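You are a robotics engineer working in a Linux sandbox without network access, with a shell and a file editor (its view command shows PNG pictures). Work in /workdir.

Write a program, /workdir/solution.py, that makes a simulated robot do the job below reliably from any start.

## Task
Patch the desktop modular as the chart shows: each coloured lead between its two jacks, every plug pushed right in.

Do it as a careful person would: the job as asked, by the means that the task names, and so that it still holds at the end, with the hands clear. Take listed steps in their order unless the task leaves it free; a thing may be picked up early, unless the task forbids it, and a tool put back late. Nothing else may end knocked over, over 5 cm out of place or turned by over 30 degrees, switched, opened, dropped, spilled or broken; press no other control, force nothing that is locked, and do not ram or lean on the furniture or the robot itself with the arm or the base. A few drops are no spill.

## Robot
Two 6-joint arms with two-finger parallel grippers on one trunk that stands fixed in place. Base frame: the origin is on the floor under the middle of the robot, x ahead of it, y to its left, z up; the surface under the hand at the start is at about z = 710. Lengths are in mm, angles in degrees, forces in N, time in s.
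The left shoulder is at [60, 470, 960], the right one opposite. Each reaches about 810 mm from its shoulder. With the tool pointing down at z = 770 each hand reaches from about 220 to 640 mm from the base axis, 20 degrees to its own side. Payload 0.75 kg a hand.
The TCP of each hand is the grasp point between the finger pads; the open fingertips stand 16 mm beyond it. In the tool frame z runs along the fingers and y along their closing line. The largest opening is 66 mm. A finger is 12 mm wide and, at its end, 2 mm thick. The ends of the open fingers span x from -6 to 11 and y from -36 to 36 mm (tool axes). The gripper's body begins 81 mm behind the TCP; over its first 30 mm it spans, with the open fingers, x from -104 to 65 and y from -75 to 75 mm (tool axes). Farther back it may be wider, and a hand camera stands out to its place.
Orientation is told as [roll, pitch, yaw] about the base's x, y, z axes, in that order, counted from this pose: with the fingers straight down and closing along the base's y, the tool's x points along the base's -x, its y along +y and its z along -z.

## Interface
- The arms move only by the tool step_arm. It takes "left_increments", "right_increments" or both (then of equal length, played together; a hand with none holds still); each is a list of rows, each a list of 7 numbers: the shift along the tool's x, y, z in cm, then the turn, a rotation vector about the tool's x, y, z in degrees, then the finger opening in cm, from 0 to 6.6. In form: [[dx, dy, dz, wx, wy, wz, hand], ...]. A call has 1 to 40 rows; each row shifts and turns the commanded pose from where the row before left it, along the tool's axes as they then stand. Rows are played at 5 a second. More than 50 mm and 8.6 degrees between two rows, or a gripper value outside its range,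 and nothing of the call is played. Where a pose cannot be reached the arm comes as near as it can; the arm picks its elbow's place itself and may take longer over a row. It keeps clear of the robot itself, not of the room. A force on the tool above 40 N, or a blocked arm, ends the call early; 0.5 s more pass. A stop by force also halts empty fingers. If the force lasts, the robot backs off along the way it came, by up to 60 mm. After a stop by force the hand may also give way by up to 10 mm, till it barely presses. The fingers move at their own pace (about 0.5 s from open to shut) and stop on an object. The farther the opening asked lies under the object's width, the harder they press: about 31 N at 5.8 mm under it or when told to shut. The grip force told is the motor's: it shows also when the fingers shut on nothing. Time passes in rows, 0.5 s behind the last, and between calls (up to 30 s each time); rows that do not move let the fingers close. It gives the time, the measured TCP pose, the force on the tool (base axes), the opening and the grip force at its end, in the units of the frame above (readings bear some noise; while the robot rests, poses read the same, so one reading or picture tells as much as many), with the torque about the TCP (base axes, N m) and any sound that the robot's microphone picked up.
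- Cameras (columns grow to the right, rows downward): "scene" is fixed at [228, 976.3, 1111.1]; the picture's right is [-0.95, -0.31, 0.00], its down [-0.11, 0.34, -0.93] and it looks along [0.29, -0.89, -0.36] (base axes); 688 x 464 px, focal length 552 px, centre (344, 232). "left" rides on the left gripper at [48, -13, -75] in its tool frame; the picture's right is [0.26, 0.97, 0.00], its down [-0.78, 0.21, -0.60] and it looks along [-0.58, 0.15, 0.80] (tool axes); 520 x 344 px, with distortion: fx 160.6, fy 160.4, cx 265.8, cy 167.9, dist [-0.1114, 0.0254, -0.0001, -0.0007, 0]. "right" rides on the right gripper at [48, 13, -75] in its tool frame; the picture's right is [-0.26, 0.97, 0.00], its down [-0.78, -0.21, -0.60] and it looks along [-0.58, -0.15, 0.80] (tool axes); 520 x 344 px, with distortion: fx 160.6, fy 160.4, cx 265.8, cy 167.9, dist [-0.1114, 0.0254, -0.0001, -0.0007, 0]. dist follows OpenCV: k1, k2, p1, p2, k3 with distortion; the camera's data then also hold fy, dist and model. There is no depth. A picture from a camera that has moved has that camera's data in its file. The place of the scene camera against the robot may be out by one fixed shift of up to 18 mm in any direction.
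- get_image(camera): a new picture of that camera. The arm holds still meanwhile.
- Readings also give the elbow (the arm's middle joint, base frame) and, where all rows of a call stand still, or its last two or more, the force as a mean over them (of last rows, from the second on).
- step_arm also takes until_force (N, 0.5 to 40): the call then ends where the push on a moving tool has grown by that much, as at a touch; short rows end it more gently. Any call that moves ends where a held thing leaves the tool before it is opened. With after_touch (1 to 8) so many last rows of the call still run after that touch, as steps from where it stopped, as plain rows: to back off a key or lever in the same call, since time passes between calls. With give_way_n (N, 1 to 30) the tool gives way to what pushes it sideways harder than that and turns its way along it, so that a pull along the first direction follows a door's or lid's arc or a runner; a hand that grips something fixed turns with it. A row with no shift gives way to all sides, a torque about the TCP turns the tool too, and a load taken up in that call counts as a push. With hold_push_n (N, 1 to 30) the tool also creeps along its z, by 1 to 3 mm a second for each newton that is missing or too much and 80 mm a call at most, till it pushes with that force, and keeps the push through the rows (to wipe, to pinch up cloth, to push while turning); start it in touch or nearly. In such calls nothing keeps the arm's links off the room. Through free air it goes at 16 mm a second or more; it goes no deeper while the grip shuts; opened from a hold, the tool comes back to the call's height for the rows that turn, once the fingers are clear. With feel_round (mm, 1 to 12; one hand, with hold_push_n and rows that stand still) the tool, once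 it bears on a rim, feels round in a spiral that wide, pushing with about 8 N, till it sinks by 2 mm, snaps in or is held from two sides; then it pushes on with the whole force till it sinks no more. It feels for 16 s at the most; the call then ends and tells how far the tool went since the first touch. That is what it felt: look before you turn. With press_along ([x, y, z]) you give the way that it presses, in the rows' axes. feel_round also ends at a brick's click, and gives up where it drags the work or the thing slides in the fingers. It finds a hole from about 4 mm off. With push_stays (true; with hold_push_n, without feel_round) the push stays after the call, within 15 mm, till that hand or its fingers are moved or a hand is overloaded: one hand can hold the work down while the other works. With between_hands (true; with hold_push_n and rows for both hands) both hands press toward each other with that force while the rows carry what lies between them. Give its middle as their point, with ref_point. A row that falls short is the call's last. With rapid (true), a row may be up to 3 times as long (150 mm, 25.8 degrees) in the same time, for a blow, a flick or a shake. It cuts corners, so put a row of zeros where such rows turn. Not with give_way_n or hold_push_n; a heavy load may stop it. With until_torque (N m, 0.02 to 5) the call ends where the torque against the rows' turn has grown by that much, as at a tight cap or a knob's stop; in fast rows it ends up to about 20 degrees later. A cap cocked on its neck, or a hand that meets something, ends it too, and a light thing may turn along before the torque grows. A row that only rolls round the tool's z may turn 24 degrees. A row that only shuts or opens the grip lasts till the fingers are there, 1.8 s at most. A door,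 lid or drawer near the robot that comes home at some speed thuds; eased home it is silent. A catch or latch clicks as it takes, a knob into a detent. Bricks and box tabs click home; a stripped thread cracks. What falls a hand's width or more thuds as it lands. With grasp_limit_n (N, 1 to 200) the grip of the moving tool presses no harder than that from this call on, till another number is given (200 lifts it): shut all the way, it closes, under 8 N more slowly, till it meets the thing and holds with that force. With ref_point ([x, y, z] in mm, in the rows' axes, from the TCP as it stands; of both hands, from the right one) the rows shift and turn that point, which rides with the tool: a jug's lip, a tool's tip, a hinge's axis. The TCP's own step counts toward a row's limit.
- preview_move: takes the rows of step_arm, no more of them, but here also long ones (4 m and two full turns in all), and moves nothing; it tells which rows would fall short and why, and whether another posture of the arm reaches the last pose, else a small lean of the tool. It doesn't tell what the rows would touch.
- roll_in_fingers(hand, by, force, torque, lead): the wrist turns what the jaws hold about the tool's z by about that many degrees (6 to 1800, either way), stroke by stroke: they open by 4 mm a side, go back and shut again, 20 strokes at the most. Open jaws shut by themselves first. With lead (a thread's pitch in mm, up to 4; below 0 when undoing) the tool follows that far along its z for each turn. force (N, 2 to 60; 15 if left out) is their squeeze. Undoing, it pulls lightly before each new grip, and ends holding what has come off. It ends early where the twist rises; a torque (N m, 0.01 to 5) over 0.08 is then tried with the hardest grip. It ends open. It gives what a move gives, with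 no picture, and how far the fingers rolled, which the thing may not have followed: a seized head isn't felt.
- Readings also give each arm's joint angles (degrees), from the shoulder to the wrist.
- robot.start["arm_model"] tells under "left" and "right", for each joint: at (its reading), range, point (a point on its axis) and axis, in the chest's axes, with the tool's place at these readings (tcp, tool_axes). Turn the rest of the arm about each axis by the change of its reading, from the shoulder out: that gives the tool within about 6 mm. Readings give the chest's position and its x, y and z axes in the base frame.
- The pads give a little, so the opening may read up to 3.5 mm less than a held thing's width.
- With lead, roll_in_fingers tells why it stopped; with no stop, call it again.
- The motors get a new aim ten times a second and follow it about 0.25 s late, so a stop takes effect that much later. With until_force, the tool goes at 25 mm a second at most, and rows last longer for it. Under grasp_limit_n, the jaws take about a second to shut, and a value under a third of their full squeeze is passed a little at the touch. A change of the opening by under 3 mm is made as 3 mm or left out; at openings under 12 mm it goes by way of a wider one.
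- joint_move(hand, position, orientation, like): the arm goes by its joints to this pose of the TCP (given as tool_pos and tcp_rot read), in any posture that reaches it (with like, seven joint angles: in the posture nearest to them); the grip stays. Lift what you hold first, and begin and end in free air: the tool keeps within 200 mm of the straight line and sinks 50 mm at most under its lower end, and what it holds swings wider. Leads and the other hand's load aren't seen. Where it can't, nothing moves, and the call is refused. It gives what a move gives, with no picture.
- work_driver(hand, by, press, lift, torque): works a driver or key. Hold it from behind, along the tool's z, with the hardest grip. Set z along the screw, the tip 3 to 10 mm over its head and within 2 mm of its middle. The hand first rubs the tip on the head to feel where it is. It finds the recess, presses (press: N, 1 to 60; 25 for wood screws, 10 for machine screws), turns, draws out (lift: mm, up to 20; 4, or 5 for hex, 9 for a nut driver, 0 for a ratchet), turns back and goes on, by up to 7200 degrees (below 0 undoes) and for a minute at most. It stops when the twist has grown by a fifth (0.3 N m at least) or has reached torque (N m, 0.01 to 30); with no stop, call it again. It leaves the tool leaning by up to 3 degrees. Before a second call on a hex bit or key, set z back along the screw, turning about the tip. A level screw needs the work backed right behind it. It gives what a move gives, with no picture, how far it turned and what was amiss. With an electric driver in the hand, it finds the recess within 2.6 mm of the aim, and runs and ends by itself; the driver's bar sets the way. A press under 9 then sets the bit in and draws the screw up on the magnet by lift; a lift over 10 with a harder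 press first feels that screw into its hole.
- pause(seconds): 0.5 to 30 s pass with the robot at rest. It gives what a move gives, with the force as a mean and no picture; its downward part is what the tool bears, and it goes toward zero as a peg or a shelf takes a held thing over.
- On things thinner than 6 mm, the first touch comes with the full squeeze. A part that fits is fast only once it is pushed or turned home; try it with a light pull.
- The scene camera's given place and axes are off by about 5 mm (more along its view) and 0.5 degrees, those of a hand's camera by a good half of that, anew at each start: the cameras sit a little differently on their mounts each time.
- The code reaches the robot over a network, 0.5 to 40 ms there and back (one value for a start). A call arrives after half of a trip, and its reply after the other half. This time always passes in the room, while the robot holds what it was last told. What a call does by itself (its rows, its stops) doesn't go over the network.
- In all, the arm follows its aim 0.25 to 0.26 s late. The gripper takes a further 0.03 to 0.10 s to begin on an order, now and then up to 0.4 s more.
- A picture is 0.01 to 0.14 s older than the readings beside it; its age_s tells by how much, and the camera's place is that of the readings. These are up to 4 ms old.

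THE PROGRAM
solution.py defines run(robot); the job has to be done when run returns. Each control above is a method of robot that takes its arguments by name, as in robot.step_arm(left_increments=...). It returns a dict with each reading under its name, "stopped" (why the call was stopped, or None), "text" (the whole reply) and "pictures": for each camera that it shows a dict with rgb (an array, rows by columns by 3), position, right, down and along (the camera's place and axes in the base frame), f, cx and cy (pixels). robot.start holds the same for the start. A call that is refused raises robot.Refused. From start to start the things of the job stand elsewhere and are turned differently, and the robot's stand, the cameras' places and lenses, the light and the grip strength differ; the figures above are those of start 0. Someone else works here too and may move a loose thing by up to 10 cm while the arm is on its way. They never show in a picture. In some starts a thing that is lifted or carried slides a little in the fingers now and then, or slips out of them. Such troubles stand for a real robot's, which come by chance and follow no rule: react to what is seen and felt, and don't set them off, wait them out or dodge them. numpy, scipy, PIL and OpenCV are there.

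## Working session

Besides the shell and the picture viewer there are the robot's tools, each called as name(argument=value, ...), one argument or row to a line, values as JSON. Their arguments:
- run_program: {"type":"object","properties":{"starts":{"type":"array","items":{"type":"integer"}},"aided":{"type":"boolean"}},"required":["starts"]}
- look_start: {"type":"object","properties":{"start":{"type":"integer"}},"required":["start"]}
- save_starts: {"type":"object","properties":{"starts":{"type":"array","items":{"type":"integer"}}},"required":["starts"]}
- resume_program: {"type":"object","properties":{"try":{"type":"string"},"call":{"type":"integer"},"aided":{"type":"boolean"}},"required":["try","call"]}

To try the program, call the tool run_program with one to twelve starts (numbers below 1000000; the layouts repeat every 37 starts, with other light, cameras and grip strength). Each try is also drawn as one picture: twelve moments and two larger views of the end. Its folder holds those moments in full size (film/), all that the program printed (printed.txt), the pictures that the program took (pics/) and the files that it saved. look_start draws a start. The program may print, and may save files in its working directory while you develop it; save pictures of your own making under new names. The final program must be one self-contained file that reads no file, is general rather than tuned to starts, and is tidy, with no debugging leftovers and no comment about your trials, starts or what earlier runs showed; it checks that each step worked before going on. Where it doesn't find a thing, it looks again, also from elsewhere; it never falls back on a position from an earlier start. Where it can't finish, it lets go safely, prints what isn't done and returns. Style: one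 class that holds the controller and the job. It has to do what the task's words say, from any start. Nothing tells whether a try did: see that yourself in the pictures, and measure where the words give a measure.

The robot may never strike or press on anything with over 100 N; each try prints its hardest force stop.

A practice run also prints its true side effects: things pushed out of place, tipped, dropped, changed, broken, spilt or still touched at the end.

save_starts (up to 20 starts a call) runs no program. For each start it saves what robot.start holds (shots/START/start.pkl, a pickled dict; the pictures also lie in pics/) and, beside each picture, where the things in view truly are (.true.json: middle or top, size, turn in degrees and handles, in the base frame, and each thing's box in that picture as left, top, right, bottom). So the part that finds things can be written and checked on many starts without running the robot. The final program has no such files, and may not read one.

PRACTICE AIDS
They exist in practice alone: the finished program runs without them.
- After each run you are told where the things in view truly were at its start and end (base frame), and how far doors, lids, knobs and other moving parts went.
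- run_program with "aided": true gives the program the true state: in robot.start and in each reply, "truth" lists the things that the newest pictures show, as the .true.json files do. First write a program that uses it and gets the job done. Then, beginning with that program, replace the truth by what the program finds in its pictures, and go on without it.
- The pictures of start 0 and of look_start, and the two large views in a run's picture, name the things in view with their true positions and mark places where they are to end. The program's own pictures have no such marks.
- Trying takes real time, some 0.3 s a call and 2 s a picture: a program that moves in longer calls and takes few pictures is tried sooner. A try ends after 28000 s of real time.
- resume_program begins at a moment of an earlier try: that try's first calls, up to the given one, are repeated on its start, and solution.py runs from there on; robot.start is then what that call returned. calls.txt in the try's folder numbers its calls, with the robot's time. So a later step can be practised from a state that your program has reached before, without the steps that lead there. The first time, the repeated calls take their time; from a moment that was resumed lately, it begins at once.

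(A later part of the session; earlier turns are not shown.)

resume_program(
  try="007_start10",
  call=32,
  aided=true,
)

```text
start 10: the program ran to its end; ended at 58 s after 47 calls; force stops 0; side effects: ms yellow lead a is still touched; ms yellow lead is still touched; picture: runs/009_start10/film.png
truly, at the start (base frame, mm): blue patch lead middle [569.0, 433.0, 716.0]; blue patch plug middle [705.0, 404.0, 717.0], turned -95.0 degrees; blue patch plug middle [701.0, 364.0, 717.0], turned -95.0 degrees; orange patch lead middle [418.0, 360.0, 714.0]; orange patch plug middle [559.0, 409.0, 717.0], turned -77.0 degrees; orange patch plug middle [564.0, 375.0, 717.0], turned -77.0 degrees; yellow patch lead middle [421.0, 311.0, 714.0]; yellow patch plug middle [569.0, 324.0, 717.0], turned -90.0 degrees; yellow patch plug middle [568.0, 289.0, 717.0], turned -90.0 degrees; purple patch lead middle [416.0, -212.0, 713.0]; purple patch plug middle [563.0, -193.0, 717.0], turned -90.0 degrees; purple patch plug middle [563.0, -233.0, 717.0], turned -90.0 degrees; green patch lead middle [429.0, -291.0, 713.0]; green patch plug middle [576.0, -271.0, 717.0], turned -90.0 degrees; green patch plug middle [575.0, -311.0, 717.0], turned -90.0 degrees; red patch lead middle [320.0, -460.0, 713.0]
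truly, at the end (base frame, mm): blue patch lead middle [569.0, 433.0, 716.0]; blue patch plug middle [705.0, 404.0, 717.0], turned -95.0 degrees; blue patch plug middle [701.0, 364.0, 717.0], turned -96.0 degrees; orange patch lead middle [434.0, 312.0, 726.0]; orange patch plug middle [549.0, 404.0, 717.0], turned -62.0 degrees; orange patch plug middle [564.0, 377.0, 717.0], turned -57.0 degrees; yellow patch lead middle [421.0, 214.0, 761.0]; yellow patch plug middle [459.0, 141.0, 754.0], turned 39.0 degrees; yellow patch plug middle [576.0, 264.0, 717.0], turned 90.0 degrees; purple patch lead middle [416.0, -212.0, 713.0]; purple patch plug middle [563.0, -193.0, 717.0], turned -90.0 degrees; purple patch plug middle [563.0, -233.0, 717.0], turned -90.0 degrees; green patch lead middle [429.0, -291.0, 713.0]; green patch plug middle [576.0, -271.0, 717.0], turned -90.0 degrees; green patch plug middle [575.0, -311.0, 717.0], turned -90.0 degrees; red patch lead middle [320.0, -460.0, 713.0]
9, 2.2, 10.9] 12.2 {} 
9 cmd [ -2.3   3.1 -45. ] tip [  0.5  -0.6 -23.8] ax [  0.5  -0.4 -57.3] F [-3.0, 4.0, 13.6] 12.2 {} [([459.0, 141.0, 765.0], 1)]
10 cmd [ -2.7   3.7 -46.5] tip [  0.7  -0.7 -23.9] ax [  0.6  -0.5 -57.3] F [-1.9, 1.9, 15.1] 12.2 {} 
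11 cmd [ -3.   4. -48.] tip [  1.   -0.8 -24.4] ax [  0.8  -0.6 -57.3] F [-4.5, 3.8, 17.6] 12.2 {} [([459.0, 141.0, 765.0], 1)]
12 cmd [ -3.7   4.6 -49.5] tip [  1.2  -0.9 -24.5] ax [  0.9  -0.8 -57.3] F [-4.6, 4.1, 17.6] 12.2 {} 
13 cmd [ -4.4   5.2 -51. ] tip [  1.3  -1.  -24.6] ax [  1.   -0.9 -57.3] F [-3.0, 4.3, 17.8] 12.2 {} [([459.0, 141.0, 765.0], 1)]
14 cmd [ -4.8   5.8 -52.5] tip [  1.7  -1.  -24.7] ax [  1.3  -1.  -57.3] F [-3.8, 3.7, 20.4] 12.2 {} 
15 cmd [ -5.4   6.4 -54. ] tip [  0.8  -0.4 -28.3] ax [  1.2  -0.7 -57.3] F [1.9, -0.8, 13.1] 12.0 {} [([459.0, 141.0, 761.0], 0)]
16 cmd [ -5.1   6.3 -55.5] tip [  0.8  -0.2 -30.1] ax [  1.2  -0.7 -57.3] F [1.3, 0.9, 13.6] 12.0 {} 
17 cmd [ -4.9   6.4 -57. ] tip [  0.8  -0.2 -31.5] ax [  1.3  -0.7 -57.3] F [1.6, 0.3, 12.7] 12.0 {} [([459.0, 141.0, 758.0], 1)]
18 cmd [ -4.7   6.4 -58.5] tip [  0.5  -0.4 -32.8] ax [  1.2  -0.6 -57.3] F [-1.1, -0.1, 14.2] 12.0 {} 
19 cmd [ -4.8   6.4 -60. ] tip [  0.7  -0.3 -34.2] ax [  1.3  -0.7 -57.3] F [-0.4, 0.1, 14.6] 12.0 {'heard': 'snap'} [([459.0, 141.0, 755.0], 1)]
20 cmd [ -4.9   6.4 -61.5] tip [  0.4  -0.2 -35.2] ax [  1.3  -0.7 -57.3] F [0.3, 0.7, 14.8] 12.0 {} 
21 cmd [ -4.9   6.5 -63. ] tip [  0.7  -0.5 -35.6] ax [  1.3  -0.8 -57.3] F [-3.6, 3.2, 19.3] 12.0 {} [([459.0, 141.0, 754.0], 1)]
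22 cmd [ -5.4   7.  -64.5] tip [  0.9  -0.7 -35.6] ax [  1.4  -1.  -57.3] F [-1.2, 2.2, 18.3] 12.0 {} 
23 cmd [ -5.6   7.3 -66. ] tip [  1.6  -1.  -35.8] ax [  1.5  -1.1 -57.3] F [-5.1, 5.2, 21.8] 11.7 {} [([459.0, 141.0, 754.0], 0)]
24 cmd [ -6.3   8.1 -67.5] tip [  1.9  -1.2 -35.9] ax [  1.6  -1.3 -57.3] F [-5.2, 4.6, 24.7] 11.7 {} 
25 cmd [ -7.1   8.8 -69. ] tip [  2.   -1.4 -35.9] ax [  1.7  -1.5 -57.3] F [-2.6, 3.6, 23.8] 11.7 {} [([459.0, 141.0, 754.0], 0)]
26 cmd [ -7.5   9.4 -70.5] tip [  2.4  -1.6 -35.9] ax [  1.9  -1.5 -57.3] F [-6.5, 5.2, 27.4] 11.7 {} 
27 cmd [ -8.5  10.1 -72. ] tip [  2.6  -1.7 -35.9] ax [  2.1  -1.6 -57.3] F [-5.6, 5.2, 26.5] 11.7 {} [([459.0, 141.0, 754.0], 1)]
28 cmd [ -9.3  10.9 -73.5] tip [  2.8  -1.8 -36. ] ax [  2.3  -1.7 -57.2] F [-4.9, 4.7, 27.4] 11.7 {} 
29 cmd [-10.1  11.6 -75. ] tip [  3.  -2. -36.] ax [  2.5  -1.9 -57.2] F [-4.9, 4.4, 28.2] 11.7 {} [([459.0, 141.0, 754.0], 1)]
```

```bash
cd /workdir; cut -c1-200 $(ls -d runs/* | tail -1)/printed.txt | head -50
```

```text
down cmd [  0.   0. -30.] tip [ -2.    1.  -16.7] ax [ -0.3   0.3 -57.3] F [-4.2, 3.7, 8.9] 12.4 {} [([458.0, 141.0, 772.0], 1)]
0 cmd [ -0.6   0.6 -31.5] tip [ -1.8   0.8 -17.5] ax [ -0.2   0.3 -57.3] F [-2.4, 2.3, 7.1] 12.4 {} 
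1 cmd [ -1.    0.9 -33. ] tip [ -1.7   0.9 -18.7] ax [ -0.3   0.3 -57.3] F [-2.4, 3.6, 7.3] 12.4 {} [([458.0, 141.0, 770.0], 1)]
2 cmd [ -1.4   1.4 -34.5] tip [ -1.3   0.5 -19.1] ax [ -0.1   0.1 -57.3] F [0.7, 1.0, 6.2] 12.4 {} 
3 cmd [ -1.2   1.6 -36. ] tip [ -1.5   0.3 -20.9] ax [ -0.1   0.  -57.3] F [-0.4, 0.4, 6.6] 12.4 {} [([458.0, 141.0, 768.0], 1)]
4 cmd [ -1.3   1.7 -37.5] tip [ -1.5   0.5 -21.8] ax [ -0.    0.  -57.3] F [-0.4, 0.3, 6.7] 12.4 {} 
5 cmd [ -1.4   1.7 -39. ] tip [ -1.2   0.4 -22.1] ax [  0.1  -0.  -57.3] F [-1.6, 1.5, 10.0] 12.4 {} [([458.0, 141.0, 767.0], 1)]
6 cmd [ -1.6   1.9 -40.5] tip [ -0.9   0.1 -23.2] ax [  0.1  -0.1 -57.3] F [-2.7, 3.2, 10.1] 12.4 {} 
7 cmd [ -2.    2.4 -42. ] tip [ -0.5  -0.2 -23.3] ax [  0.3  -0.1 -57.3] F [-0.9, 2.5, 10.1] 12.2 {} [([459.0, 141.0, 765.0], 1)]
8 cmd [ -2.1   2.8 -43.5] tip [  0.3  -0.7 -23.6] ax [  0.4  -0.5 -57.3] F [-0.9, 2.2, 10.9] 12.2 {} 
9 cmd [ -2.3   3.1 -45. ] tip [  0.5  -0.6 -23.8] ax [  0.5  -0.4 -57.3] F [-3.0, 4.0, 13.6] 12.2 {} [([459.0, 141.0, 765.0], 1)]
10 cmd [ -2.7   3.7 -46.5] tip [  0.7  -0.7 -23.9] ax [  0.6  -0.5 -57.3] F [-1.9, 1.9, 15.1] 12.2 {} 
11 cmd [ -3.   4. -48.] tip [  1.   -0.8 -24.4] ax [  0.8  -0.6 -57.3] F [-4.5, 3.8, 17.6] 12.2 {} [([459.0, 141.0, 765.0], 1)]
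12 cmd [ -3.7   4.6 -49.5] tip [  1.2  -0.9 -24.5] ax [  0.9  -0.8 -57.3] F [-4.6, 4.1, 17.6] 12.2 {} 
13 cmd [ -4.4   5.2 -51. ] tip [  1.3  -1.  -24.6] ax [  1.   -0.9 -57.3] F [-3.0, 4.3, 17.8] 12.2 {} [([459.0, 141.0, 765.0], 1)]
14 cmd [ -4.8   5.8 -52.5] tip [  1.7  -1.  -24.7] ax [  1.3  -1.  -57.3] F [-3.8, 3.7, 20.4] 12.2 {} 
15 cmd [ -5.4   6.4 -54. ] tip [  0.8  -0.4 -28.3] ax [  1.2  -0.7 -57.3] F [1.9, -0.8, 13.1] 12.0 {} [([459.0, 141.0, 761.0], 0)]
16 cmd [ -5.1   6.3 -55.5] tip [  0.8  -0.2 -30.1] ax [  1.2  -0.7 -57.3] F [1.3, 0.9, 13.6] 12.0 {} 
17 cmd [ -4.9   6.4 -57. ] tip [  0.8  -0.2 -31.5] ax [  1.3  -0.7 -57.3] F [1.6, 0.3, 12.7] 12.0 {} [([459.0, 141.0, 758.0], 1)]
18 cmd [ -4.7   6.4 -58.5] tip [  0.5  -0.4 -32.8] ax [  1.2  -0.6 -57.3] F [-1.1, -0.1, 14.2] 12.0 {} 
19 cmd [ -4.8   6.4 -60. ] tip [  0.7  -0.3 -34.2] ax [  1.3  -0.7 -57.3] F [-0.4, 0.1, 14.6] 12.0 {'heard': 'snap'} [([459.0, 141.0, 755.0], 1)]
20 cmd [ -4.9   6.4 -61.5] tip [  0.4  -0.2 -35.2] ax [  1.3  -0.7 -57.3] F [0.3, 0.7, 14.8] 12.0 {} 
21 cmd [ -4.9   6.5 -63. ] tip [  0.7  -0.5 -35.6] ax [  1.3  -0.8 -57.3] F [-3.6, 3.2, 19.3] 12.0 {} [([459.0, 141.0, 754.0], 1)]
22 cmd [ -5.4   7.  -64.5] tip [  0.9  -0.7 -35.6] ax [  1.4  -1.  -57.3] F [-1.2, 2.2, 18.3] 12.0 {} 
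23 cmd [ -5.6   7.3 -66. ] tip [  1.6  -1.  -35.8] ax [  1.5  -1.1 -57.3] F [-5.1, 5.2, 21.8] 11.7 {} [([459.0, 141.0, 754.0], 0)]
24 cmd [ -6.3   8.1 -67.5] tip [  1.9  -1.2 -35.9] ax [  1.6  -1.3 -57.3] F [-5.2, 4.6, 24.7] 11.7 {} 
25 cmd [ -7.1   8.8 -69. ] tip [  2.   -1.4 -35.9] ax [  1.7  -1.5 -57.3] F [-2.6, 3.6, 23.8] 11.7 {} [([459.0, 141.0, 754.0], 0)]
26 cmd [ -7.5   9.4 -70.5] tip [  2.4  -1.6 -35.9] ax [  1.9  -1.5 -57.3] F [-6.5, 5.2, 27.4] 11.7 {} 
27 cmd [ -8.5  10.1 -72. ] tip [  2.6  -1.7 -35.9] ax [  2.1  -1.6 -57.3] F [-5.6, 5.2, 26.5] 11.7 {} [([459.0, 141.0, 754.0], 1)]
28 cmd [ -9.3  10.9 -73.5] tip [  2.8  -1.8 -36. ] ax [  2.3  -1.7 -57.2] F [-4.9, 4.7, 27.4] 11.7 {} 
29 cmd [-10.1  11.6 -75. ] tip [  3.  -2. -36.] ax [  2.5  -1.9 -57.2] F [-4.9, 4.4, 28.2] 11.7 {} [([459.0, 141.0, 754.0], 1)]
```

```bash
cd /workdir && ls -la && ls runs
```

```text
total 568
drwxr-xr-x  7 agent agent   4096 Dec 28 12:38 .
drwxr-xr-x 22 root  root    4096 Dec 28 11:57 ..
-rw-r--r--  1 agent agent   2325 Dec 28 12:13 base.py
-rw-r--r--  1 agent agent 234800 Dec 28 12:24 cal_006_start10.pkl
-rw-r--r--  1 agent agent 218415 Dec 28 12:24 cal_006_start47.pkl
-rw-r--r--  1 agent agent   1488 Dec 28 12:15 cam.py
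-rw-r--r--  1 agent agent   2040 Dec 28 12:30 common.py
-rw-r--r--  1 agent agent   1215 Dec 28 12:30 dev10.py
-rw-r--r--  1 agent agent    895 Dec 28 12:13 exp1.py
-rw-r--r--  1 agent agent    793 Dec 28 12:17 exp2.py
-rw-r--r--  1 agent agent   1614 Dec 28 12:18 exp3.py
-rw-r--r--  1 agent agent   4436 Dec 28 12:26 exp4.py
-rw-r--r--  1 agent agent   1068 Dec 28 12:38 exp5.py
-rw-r--r--  1 agent agent    917 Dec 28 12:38 exp6.py
-rw-r--r--  1 agent agent   1528 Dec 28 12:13 kin.py
-rw-r--r--  1 agent agent   1165 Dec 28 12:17 kin_.py
-rw-r--r--  1 agent agent    757 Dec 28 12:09 montage.py
drwxr-xr-x  2 agent agent   4096 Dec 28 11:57 pics
-rw-r--r--  1 agent agent   1180 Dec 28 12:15 rings.py
drwxr-xr-x 10 agent agent   4096 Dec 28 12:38 runs
drwxr-xr-x 39 agent agent   4096 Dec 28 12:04 shots
-rw-r--r--  1 agent agent   6447 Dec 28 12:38 solution.py
drwxr-xr-x  3 agent agent   4096 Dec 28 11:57 start0
-rw-r--r--  1 agent agent    536 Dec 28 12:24 t_cal.py
-rw-r--r--  1 agent agent   2157 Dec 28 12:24 t_cal2.py
-rw-r--r--  1 agent agent   2083 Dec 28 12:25 t_cal3.py
-rw-r--r--  1 agent agent   1483 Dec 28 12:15 t_pnp.py
-rw-r--r--  1 agent agent    981 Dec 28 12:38 t_stiff.py
drwxr-xr-x  2 agent agent   4096 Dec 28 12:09 v
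003_start0
004_start10
005_start0
006_start10
006_start47
007_start10
008_start10
009_start10
```

```bash
cd /workdir && for f in base.py kin_.py common.py exp4.py exp6.py cam.py rings.py; do echo "#### $f"; cat $f; done
```

```text
#### base.py
import numpy as np, pickle, time, cv2
from scipy.spatial.transform import Rotation as Rot
R0=np.diag([-1.,1,-1])
def rot(rpy): return Rot.from_euler('xyz',rpy,degrees=True).as_matrix()@R0
def rpy(R): return Rot.from_matrix(R@R0).as_euler('xyz',degrees=True)
def rv(v): return Rot.from_rotvec(v,degrees=True).as_matrix()
def lg(R): return Rot.from_matrix(R).as_rotvec(degrees=True)
def Rz(a): return rv([0,0,a])
def Ry(a): return rv([0,a,0])
def Rx(a): return rv([a,0,0])
class B:
    def __init__(s,robot):
        s.robot=robot; s.r=robot.start; s.log=[]
        s.cmd={h:s.pose(h) for h in('left','right')}
        s.grip={h:min(66,s.r[h+'_opening']) for h in s.cmd}
    def pose(s,h): return np.array(s.r[h+'_tool_pos']),rot(s.r[h+'_tcp_rot'])
    def show(s,tag,h):
        r=s.r; print(tag,r['time_s'],r['stopped'],r[h+'_tool_pos'],r[h+'_tcp_rot'],'F',r[h+'_ft_force'],r[h+'_ft_torque'],r[h+'_opening'],r[h+'_finger_force'],r[h+'_joint angles'],'cmd',np.round(s.cmd[h][0],1))
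    def move(s,h,p=None,R=None,g=None,step=30,ang=8,still=0,**kw):
        p0,Ra=s.cmd[h]
        p=p0 if p is None else np.array(p,float); R=Ra if R is None else R
        if g is not None: s.grip[h]=g
        w=lg(Ra.T@R); n=max(1,int(np.ceil(max(np.linalg.norm(p-p0)/step,np.linalg.norm(w)/ang))))
        rows=[];Rc=Ra
        for i in range(n):
            rows.append(list(Rc.T@(p-p0)/n/10)+list(w/n)+[s.grip[h]/10]); Rc=Rc@rv(w/n)
        rows+=[[0,0,0,0,0,0,s.grip[h]/10]]*still
        rows=[[float(x) for x in r] for r in rows]
        for i in range(0,len(rows),40):
            s.r=s.robot.step_arm(**{h+'_increments':rows[i:i+40]},**kw)
            if s.r['stopped']: break
        s.cmd[h]=(p,R)
        if s.r['stopped']: print('STOP',s.r['text']); s.cmd[h]=s.pose(h)
    def jm(s,h,p,R,like=None):
        kw={} if like is None else {'like':[float(x) for x in like]}
        s.r=s.robot.joint_move(hand=h,position=[float(x) for x in p],orientation=[float(x) for x in rpy(R)],**kw)
        s.cmd[h]=(np.array(p,float),R)
    def pic(s,c,tag=''):
        r=s.robot.get_image(camera=c); p=r['pictures'][c]
        s.log.append(dict(cam=c,tag=tag,pic=p,read={k:v for k,v in s.r.items() if k not in('pictures','truth')},truth=r.get('truth'),cmd=dict(s.cmd)))
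        return p
    def save(s): pickle.dump(s.log,open('log.pkl','wb'))
#### kin_.py
import numpy as np
LIM=np.array([[-175,175],[-104,70],[2,178],[-175,175],[-105,126],[-175,175.]])
M=np.diag([1.,-1,1])
def fk(h,q):
    """q: six joints (deg). Right arm is the plain one; left is its mirror."""
    R=Rz(q[0]); p=np.array([60,-470,960.])
    R=R@Ry(q[1]); p=p+R@[59.55,0,300]
    R=R@Ry(q[2]-90); p=p+R@[300,0,0]
    R=R@Rx(q[3])@Ry(q[4])@Rx(q[5]); p=p+R@[199.7,0,0]
    R=R@np.array([[0,0,1],[0,1,0],[-1,0,0.]])
    if h=='left': return M@p,M@R@M
    return p,R
def ik(h,p,R):
    if h=='left': p=M@p;R=M@R@M
    w=p-199.7*R[:,2]-[60,-470,960.]
    q0=np.degrees(np.arctan2(w[1],w[0])); r=np.hypot(w[0],w[1]); d=np.linalg.norm(w); a=np.hypot(59.55,300); b=300
    if d>a+b: return []
    el=np.degrees(np.arctan2(w[2],r)); A=np.degrees(np.arccos((a*a+d*d-b*b)/(2*a*d))); Bq=np.degrees(np.arccos((b*b+d*d-a*a)/(2*b*d)))
    q1=90-(el+A)-np.degrees(np.arctan2(59.55,300)); q2=90-(el-Bq)-q1
    W=(Rz(q0)@Ry(q1+q2-90)).T@R@np.array([[0,0,1],[0,1,0],[-1,0,0.]]).T
    e=Rot.from_matrix(W).as_euler('XYX',degrees=True)
    wr=lambda x:(x+180)%360-180
    return [np.array([q0,q1,q2,e[0],e[1],e[2]]),np.array([q0,q1,q2,wr(e[0]+180),-e[1],wr(e[2]+180)])]
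#### common.py
np.set_printoptions(suppress=True,linewidth=200,precision=1)
OFF={'left':np.array([.09,-.16,.43,-1.64,1.12,-.36]),'right':np.array([1.04,-.15,.28,-1.54,-1.01,-1.7])}
PAN=(np.array([404.3,56.1,743.8]),-5.6)
def jack(c,r): return PAN[0]+Rz(PAN[1])@[(1-r)*42,(2.5-c)*62,0]
class C(B):
    def q(s,h):
        q=np.delete(s.r[h+'_joint angles'],2); return min(ik(h,*s.pose(h)),key=lambda u:np.abs(u-q).max()) if abs(q[4])>8 else q
    def true(s,h): return fk(h,s.q(h)+OFF[h])
    def sol(s,h,p,R,near=None):
        near=s.q(h) if near is None else near
        Q=[q-OFF[h] for q in ik(h,np.array(p,float),R)]; Q=[q for q in Q if np.all(q>LIM[:,0]+2) and np.all(q<LIM[:,1]-2)]
        return min(Q,key=lambda u:np.abs(u-near).sum())
    def goq(s,h,q): p,R=fk(h,q); s.jm(h,p,R,np.insert(q,2,0))
    def go(s,h,p,R): s.goq(h,s.sol(h,p,R))
    def line(s,h,p,R,**kw): s.move(h,*fk(h,s.sol(h,p,R)),**kw)
    def rel(s,h,d,**kw): s.move(h,s.cmd[h][0]+d,**kw)
    def settle(s,h,p,R,n=4):
        for i in range(n):
            pt,Rt=s.true(h); e=p-pt; w=lg(R@Rt.T); print('  settle',e,w,s.r[h+'_ft_force'])
            if np.linalg.norm(e)<0.7 or i==n-1: break
            s.move(h,s.cmd[h][0]+e,rv(w)@s.cmd[h][1],still=1)
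    def plugs(s,name):
        for t in s.log[-1]['truth']:
            if t['name'].startswith(name) and 'plug' in t['name']: print('    truth',t['centre'],t['yaw'],t['tilt'])
    def look(s,h,eye,at,yaw):
        sg=1 if h=='left' else -1
        best=None
        v=np.array(at,float)-eye; v/=np.linalg.norm(v)
        al=np.array([-0.5773,0.1529*sg,0.8021]); dn=np.array([-0.776,0.2055*sg,-0.597]); a=al-0.45*dn; a/=np.linalg.norm(a)
        for roll in range(0,360,10):
            R=rv(v*roll)@Rot.align_vectors([v],[a])[0].as_matrix(); p=eye-R@[48,-13*sg,-74.4]
            low=min((p+R@x)[2] for x in([0,0,16],[-100,0,-98],[0,75,-70],[0,-75,-70]))
            for q in ik(h,p,R):
                if np.all(q>LIM[:,0]+5) and np.all(q<LIM[:,1]-5) and (best is None or low>best[0]): best=(low,q)
        return best[1]
#### exp4.py
np.set_printoptions(suppress=True,linewidth=200,precision=1)
OFF={'left':np.array([.09,-.16,.43,-1.64,1.12,-.36]),'right':np.array([1.04,-.15,.28,-1.54,-1.01,-1.7])}
PAN=(np.array([404.3,56.1,743.8]),-5.6)
def jack(c,r): return PAN[0]+Rz(PAN[1])@[(1-r)*42,(2.5-c)*62,0]
class C(B):
    def q(s,h):
        q=np.delete(s.r[h+'_joint angles'],2); return min(ik(h,*s.pose(h)),key=lambda u:np.abs(u-q).max()) if abs(q[4])>8 else q
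    def true(s,h): return fk(h,s.q(h)+OFF[h])
    def sol(s,h,p,R,near=None):
        near=s.q(h) if near is None else near
        Q=[q-OFF[h] for q in ik(h,np.array(p,float),R)]; Q=[q for q in Q if np.all(q>LIM[:,0]+2) and np.all(q<LIM[:,1]-2)]
        return min(Q,key=lambda u:np.abs(u-near).sum())
    def goq(s,h,q): p,R=fk(h,q); s.jm(h,p,R,np.insert(q,2,0))
    def go(s,h,p,R): s.goq(h,s.sol(h,p,R))
    def line(s,h,p,R,**kw): s.move(h,*fk(h,s.sol(h,p,R)),**kw)
    def rel(s,h,d,**kw): s.move(h,s.cmd[h][0]+d,**kw)
    def settle(s,h,p,R,n=4):
        for i in range(n):
            pt,Rt=s.true(h); e=p-pt; w=lg(R@Rt.T); print('  settle',e,w,s.r[h+'_ft_force'])
            if np.linalg.norm(e)<0.7 or i==n-1: break
            s.move(h,s.cmd[h][0]+e,rv(w)@s.cmd[h][1],still=1)
    def plugs(s,name):
        for t in s.log[-1]['truth']:
            if t['name'].startswith(name) and 'plug' in t['name']: print('    truth',t['centre'],t['yaw'],t['tilt'])
    def look(s,h,eye,at,yaw):
        sg=1 if h=='left' else -1
        best=None
        v=np.array(at,float)-eye; v/=np.linalg.norm(v)
        al=np.array([-0.5773,0.1529*sg,0.8021]); dn=np.array([-0.776,0.2055*sg,-0.597]); a=al-0.45*dn; a/=np.linalg.norm(a)
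        for roll in range(0,360,10):
            R=rv(v*roll)@Rot.align_vectors([v],[a])[0].as_matrix(); p=eye-R@[48,-13*sg,-74.4]
            low=min((p+R@x)[2] for x in([0,0,16],[-100,0,-98],[0,75,-70],[0,-75,-70]))
            for q in ik(h,p,R):
                if np.all(q>LIM[:,0]+5) and np.all(q<LIM[:,1]-5) and (best is None or low>best[0]): best=(low,q)
        return best[1]
def run(robot):
    b=C(robot); h='left'; a=50
    b.move('right',g=14,still=1)
    for P,J in(([569,324+3,717],jack(1,0)),([568,289+3,717],jack(0,1))):
        P=np.array(P,float); d=np.array([1.,0,0]); R=Ry(-a)@R0
        tcp=P+d*(-22)+[0,0,9.5]
        b.go(h,tcp+[-30,0,130],R); b.move(h,g=30,still=1); b.pic(h,'high'); b.plugs('yellow')
        tr=[t for t in b.log[-1]['truth'] if t['name']=='yellow patch plug' and t['centre'][2]<735]
        t=min(tr,key=lambda t:np.linalg.norm(np.array(t['centre'])-P)); P=np.array(t['centre'])+[0,3,0]; yaw=t['yaw']+90; d=Rz(yaw)@[1,0,0]; R=Rz(yaw)@Ry(-a)@R0
        tcp=P+d*(-22)+[0,0,9.5]
        b.go(h,tcp+[0,0,60],R); b.line(h,tcp+[0,0,20],R,still=1); b.settle(h,tcp+[0,0,20],R); b.pic(h,'above')
        b.rel(h,[0,0,-20],step=5,still=1); b.show('down',h); print(b.true(h)[0]-tcp); b.pic(h,'down')
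        b.move(h,g=0,still=5); b.show('shut',h); b.pic(h,'shut'); b.pic('scene'); b.plugs('yellow')
        pt,Rt=b.true(h); dt=Rt.T@d; tip=Rt.T@(P+40*d-pt); print('in hand',dt*100,tip)
        b.rel(h,[0,0,40],step=10); b.pic(h,'lift'); b.plugs('yellow'); print(b.true(h)[0]+b.true(h)[1]@(tip-40*dt))
        b.go(h,tcp+[-30,0,130],R)
        Ri=Rz(-30)@Ry(-(90-a))@R0@Rz(180); Ri=Rot.align_vectors([[0,0,-1]],[Ri@dt])[0].as_matrix()@Ri
        pi=J-Ri@tip
        q0=b.q(h); q1=b.sol(h,pi+[0,0,80],Ri); print(q0,q1)
        for f in(0.33,0.66,1): b.goq(h,q0+(q1-q0)*f); b.pic('scene')
        b.pic(h,'turned')
        b.line(h,pi+[0,0,12],Ri,step=15,still=1); b.settle(h,pi+[0,0,12],Ri)
        b.goq('right',b.look('right',J+[-20,-150,150],J+[0,0,15],0))
        b.pic(h,'over'); b.pic('right','over'); b.pic('scene'); b.plugs('yellow'); print('jack',J,'expected centre',J+[0,0,52])
        for i in range(12):
            b.rel(h,[0,0,-5],step=2.5,still=1); pt,Rt=b.true(h); print('push',pt+Rt@tip-J,b.r[h+'_ft_force'],b.r[h+'_opening'],b.r['stopped'],[v for k,v in b.r.items() if 'sound' in k or 'hear' in k])
            if i%2: b.pic('right','push'); b.plugs('yellow')
            if b.r['stopped'] or b.r[h+'_ft_force'][2]>30: break
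        print(b.r['text'][-300:])
        b.pic(h,'in')
        b.move(h,*b.pose(h),still=1); b.move(h,g=34,still=3); b.pic('right','open'); b.plugs('yellow')
        b.rel(h,-b.cmd[h][1][:,2]*90,step=15); b.pic('right','back'); b.pic('scene'); b.plugs('yellow')
        b.rel(h,[0,0,70])
        b.save()
#### exp6.py
def extra(r): return {k:v for k,v in r.items() if not k.startswith(('left_','right_','chest','text','truth','pictures','time','left joints','arm_model')) and v}
def run(robot):
    b=C(robot); h='left'; b.grip={'left':0,'right':14}; J=jack(1,0)
    dt=np.array([-64.2,0.2,76.7])/100; tip=np.array([-30.9,0.6,55.3])
    c0=b.cmd[h][0].copy()
    def rep(t,pic=True):
        pt,Rt=b.true(h); z=''
        if pic:
            b.pic('right','push'); z=[(t['centre'],t['tilt']) for t in b.log[-1]['truth'] if t['name']=='yellow patch plug' and t['centre'][2]>740]
        print(t,'cmd',b.cmd[h][0]-c0,'tip',pt+Rt@tip-J,'ax',Rt@dt*57.3,'F',b.r[h+'_ft_force'],b.r[h+'_opening'],extra(b.r),z)
    b.rel(h,[0,0,-30],step=5,still=1); rep('down')
    for i in range(30):
        F=np.array(b.r[h+'_ft_force'])
        b.rel(h,[F[0]*0.15,F[1]*0.15,-1.5],step=5,still=1); rep(i,i%2)
        if b.r['stopped']: break
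    b.save()
#### cam.py
import numpy as np, cv2
from base import *
class Cam:
    def __init__(s,p):
        s.p=np.array(p['position'],float); R=np.array([p['right'],p['down'],p['along']],float).T
        u,_,v=np.linalg.svd(R); s.R=u@v
        s.fx=p['f']; s.fy=p.get('fy',p['f']); s.cx=p['cx']; s.cy=p['cy']; s.d=np.array(p.get('dist',np.zeros(5)),float); s.rgb=p['rgb']
    def proj(s,P):
        c=(np.asarray(P,float)-s.p)@s.R; z=np.maximum(c[...,2],1e-3); x=c[...,0]/z; y=c[...,1]/z; r2=np.minimum(x*x+y*y,9)
        k1,k2,p1,p2,k3=s.d; f=1+r2*(k1+r2*(k2+r2*k3))
        return np.stack([s.fx*(x*f+2*p1*x*y+p2*(r2+2*x*x))+s.cx,s.fy*(y*f+p1*(r2+2*y*y)+2*p2*x*y)+s.cy],-1)
    def ray(s,uv):
        uv=np.asarray(uv,float); K=np.array([[s.fx,0,s.cx],[0,s.fy,s.cy],[0,0,1]])
        n=cv2.undistortPointsIter(uv.reshape(-1,1,2),K,s.d,None,None,(3,40,1e-6)).reshape(uv.shape)
        d=np.concatenate([n,np.ones(n.shape[:-1]+(1,))],-1)@s.R.T
        return d/np.linalg.norm(d,axis=-1,keepdims=True)
    def hit(s,uv,z):
        d=s.ray(uv); return s.p+d*((z-s.p[2])/d[...,2])[...,None]
    def sample(s,P):
        m=s.proj(P).astype(np.float32); return cv2.remap(s.rgb,m[...,0],m[...,1],cv2.INTER_CUBIC)
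    def ortho(s,x0,x1,y0,y1,z,k):
        X,Y=np.meshgrid(np.arange(x1,x0,-1/k),np.arange(y1,y0,-1/k),indexing='ij')
        return s.sample(np.stack([X,Y,0*X+z],-1))
def start(n): return pickle.load(open(f'shots/{n}/start.pkl','rb'))
def save(f,rgb): cv2.imwrite(f,np.ascontiguousarray(rgb[...,::-1]))
#### rings.py
from cam import *
from scipy.optimize import least_squares
from scipy import ndimage as ndi
def ring_score(g,k=1.0):
    """g: gray ortho, k px/mm"""
    g=np.log(g.astype(np.float32)+25); gs=cv2.GaussianBlur(g,(0,0),0.8*k)
    def sh(dx,dy): return cv2.warpAffine(gs,np.float32([[1,0,-dx],[0,1,-dy]]),gs.shape[::-1],borderMode=cv2.BORDER_REPLICATE)
    D=np.array([sh(5.5*k*np.cos(a),5.5*k*np.sin(a))-sh(10.5*k*np.cos(a),10.5*k*np.sin(a)) for a in np.arange(12)*np.pi/6])
    D.sort(axis=0)
    return D[:4].mean(0),D.mean(0)
def find_rings(c,z,box=(280,650,-300,380),thr=0.2):
    x0,x1,y0,y1=box
    o=c.ortho(x0,x1,y0,y1,z,1); g=o.mean(2)
    lo,me=ring_score(g)
    pk=(me==ndi.maximum_filter(me,9))&(lo>thr)
    out=[]
    for i,j in zip(*np.nonzero(pk)):
        if 0<i<g.shape[0]-1 and 0<j<g.shape[1]-1:
            di=0.5*(me[i-1,j]-me[i+1,j])/(me[i-1,j]-2*me[i,j]+me[i+1,j]); dj=0.5*(me[i,j-1]-me[i,j+1])/(me[i,j-1]-2*me[i,j]+me[i,j+1])
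            out.append([x1-i-di,y1-j-dj,z,lo[i,j]])
    return np.array(out).reshape(-1,4)
def grid(cx,cy,yaw,z,a=60,b=40):
    G=np.array([[(1-r)*b,(2.5-c)*a,0] for c in range(6) for r in range(3)])
    return G@Rz(yaw).T+[cx,cy,z]
```

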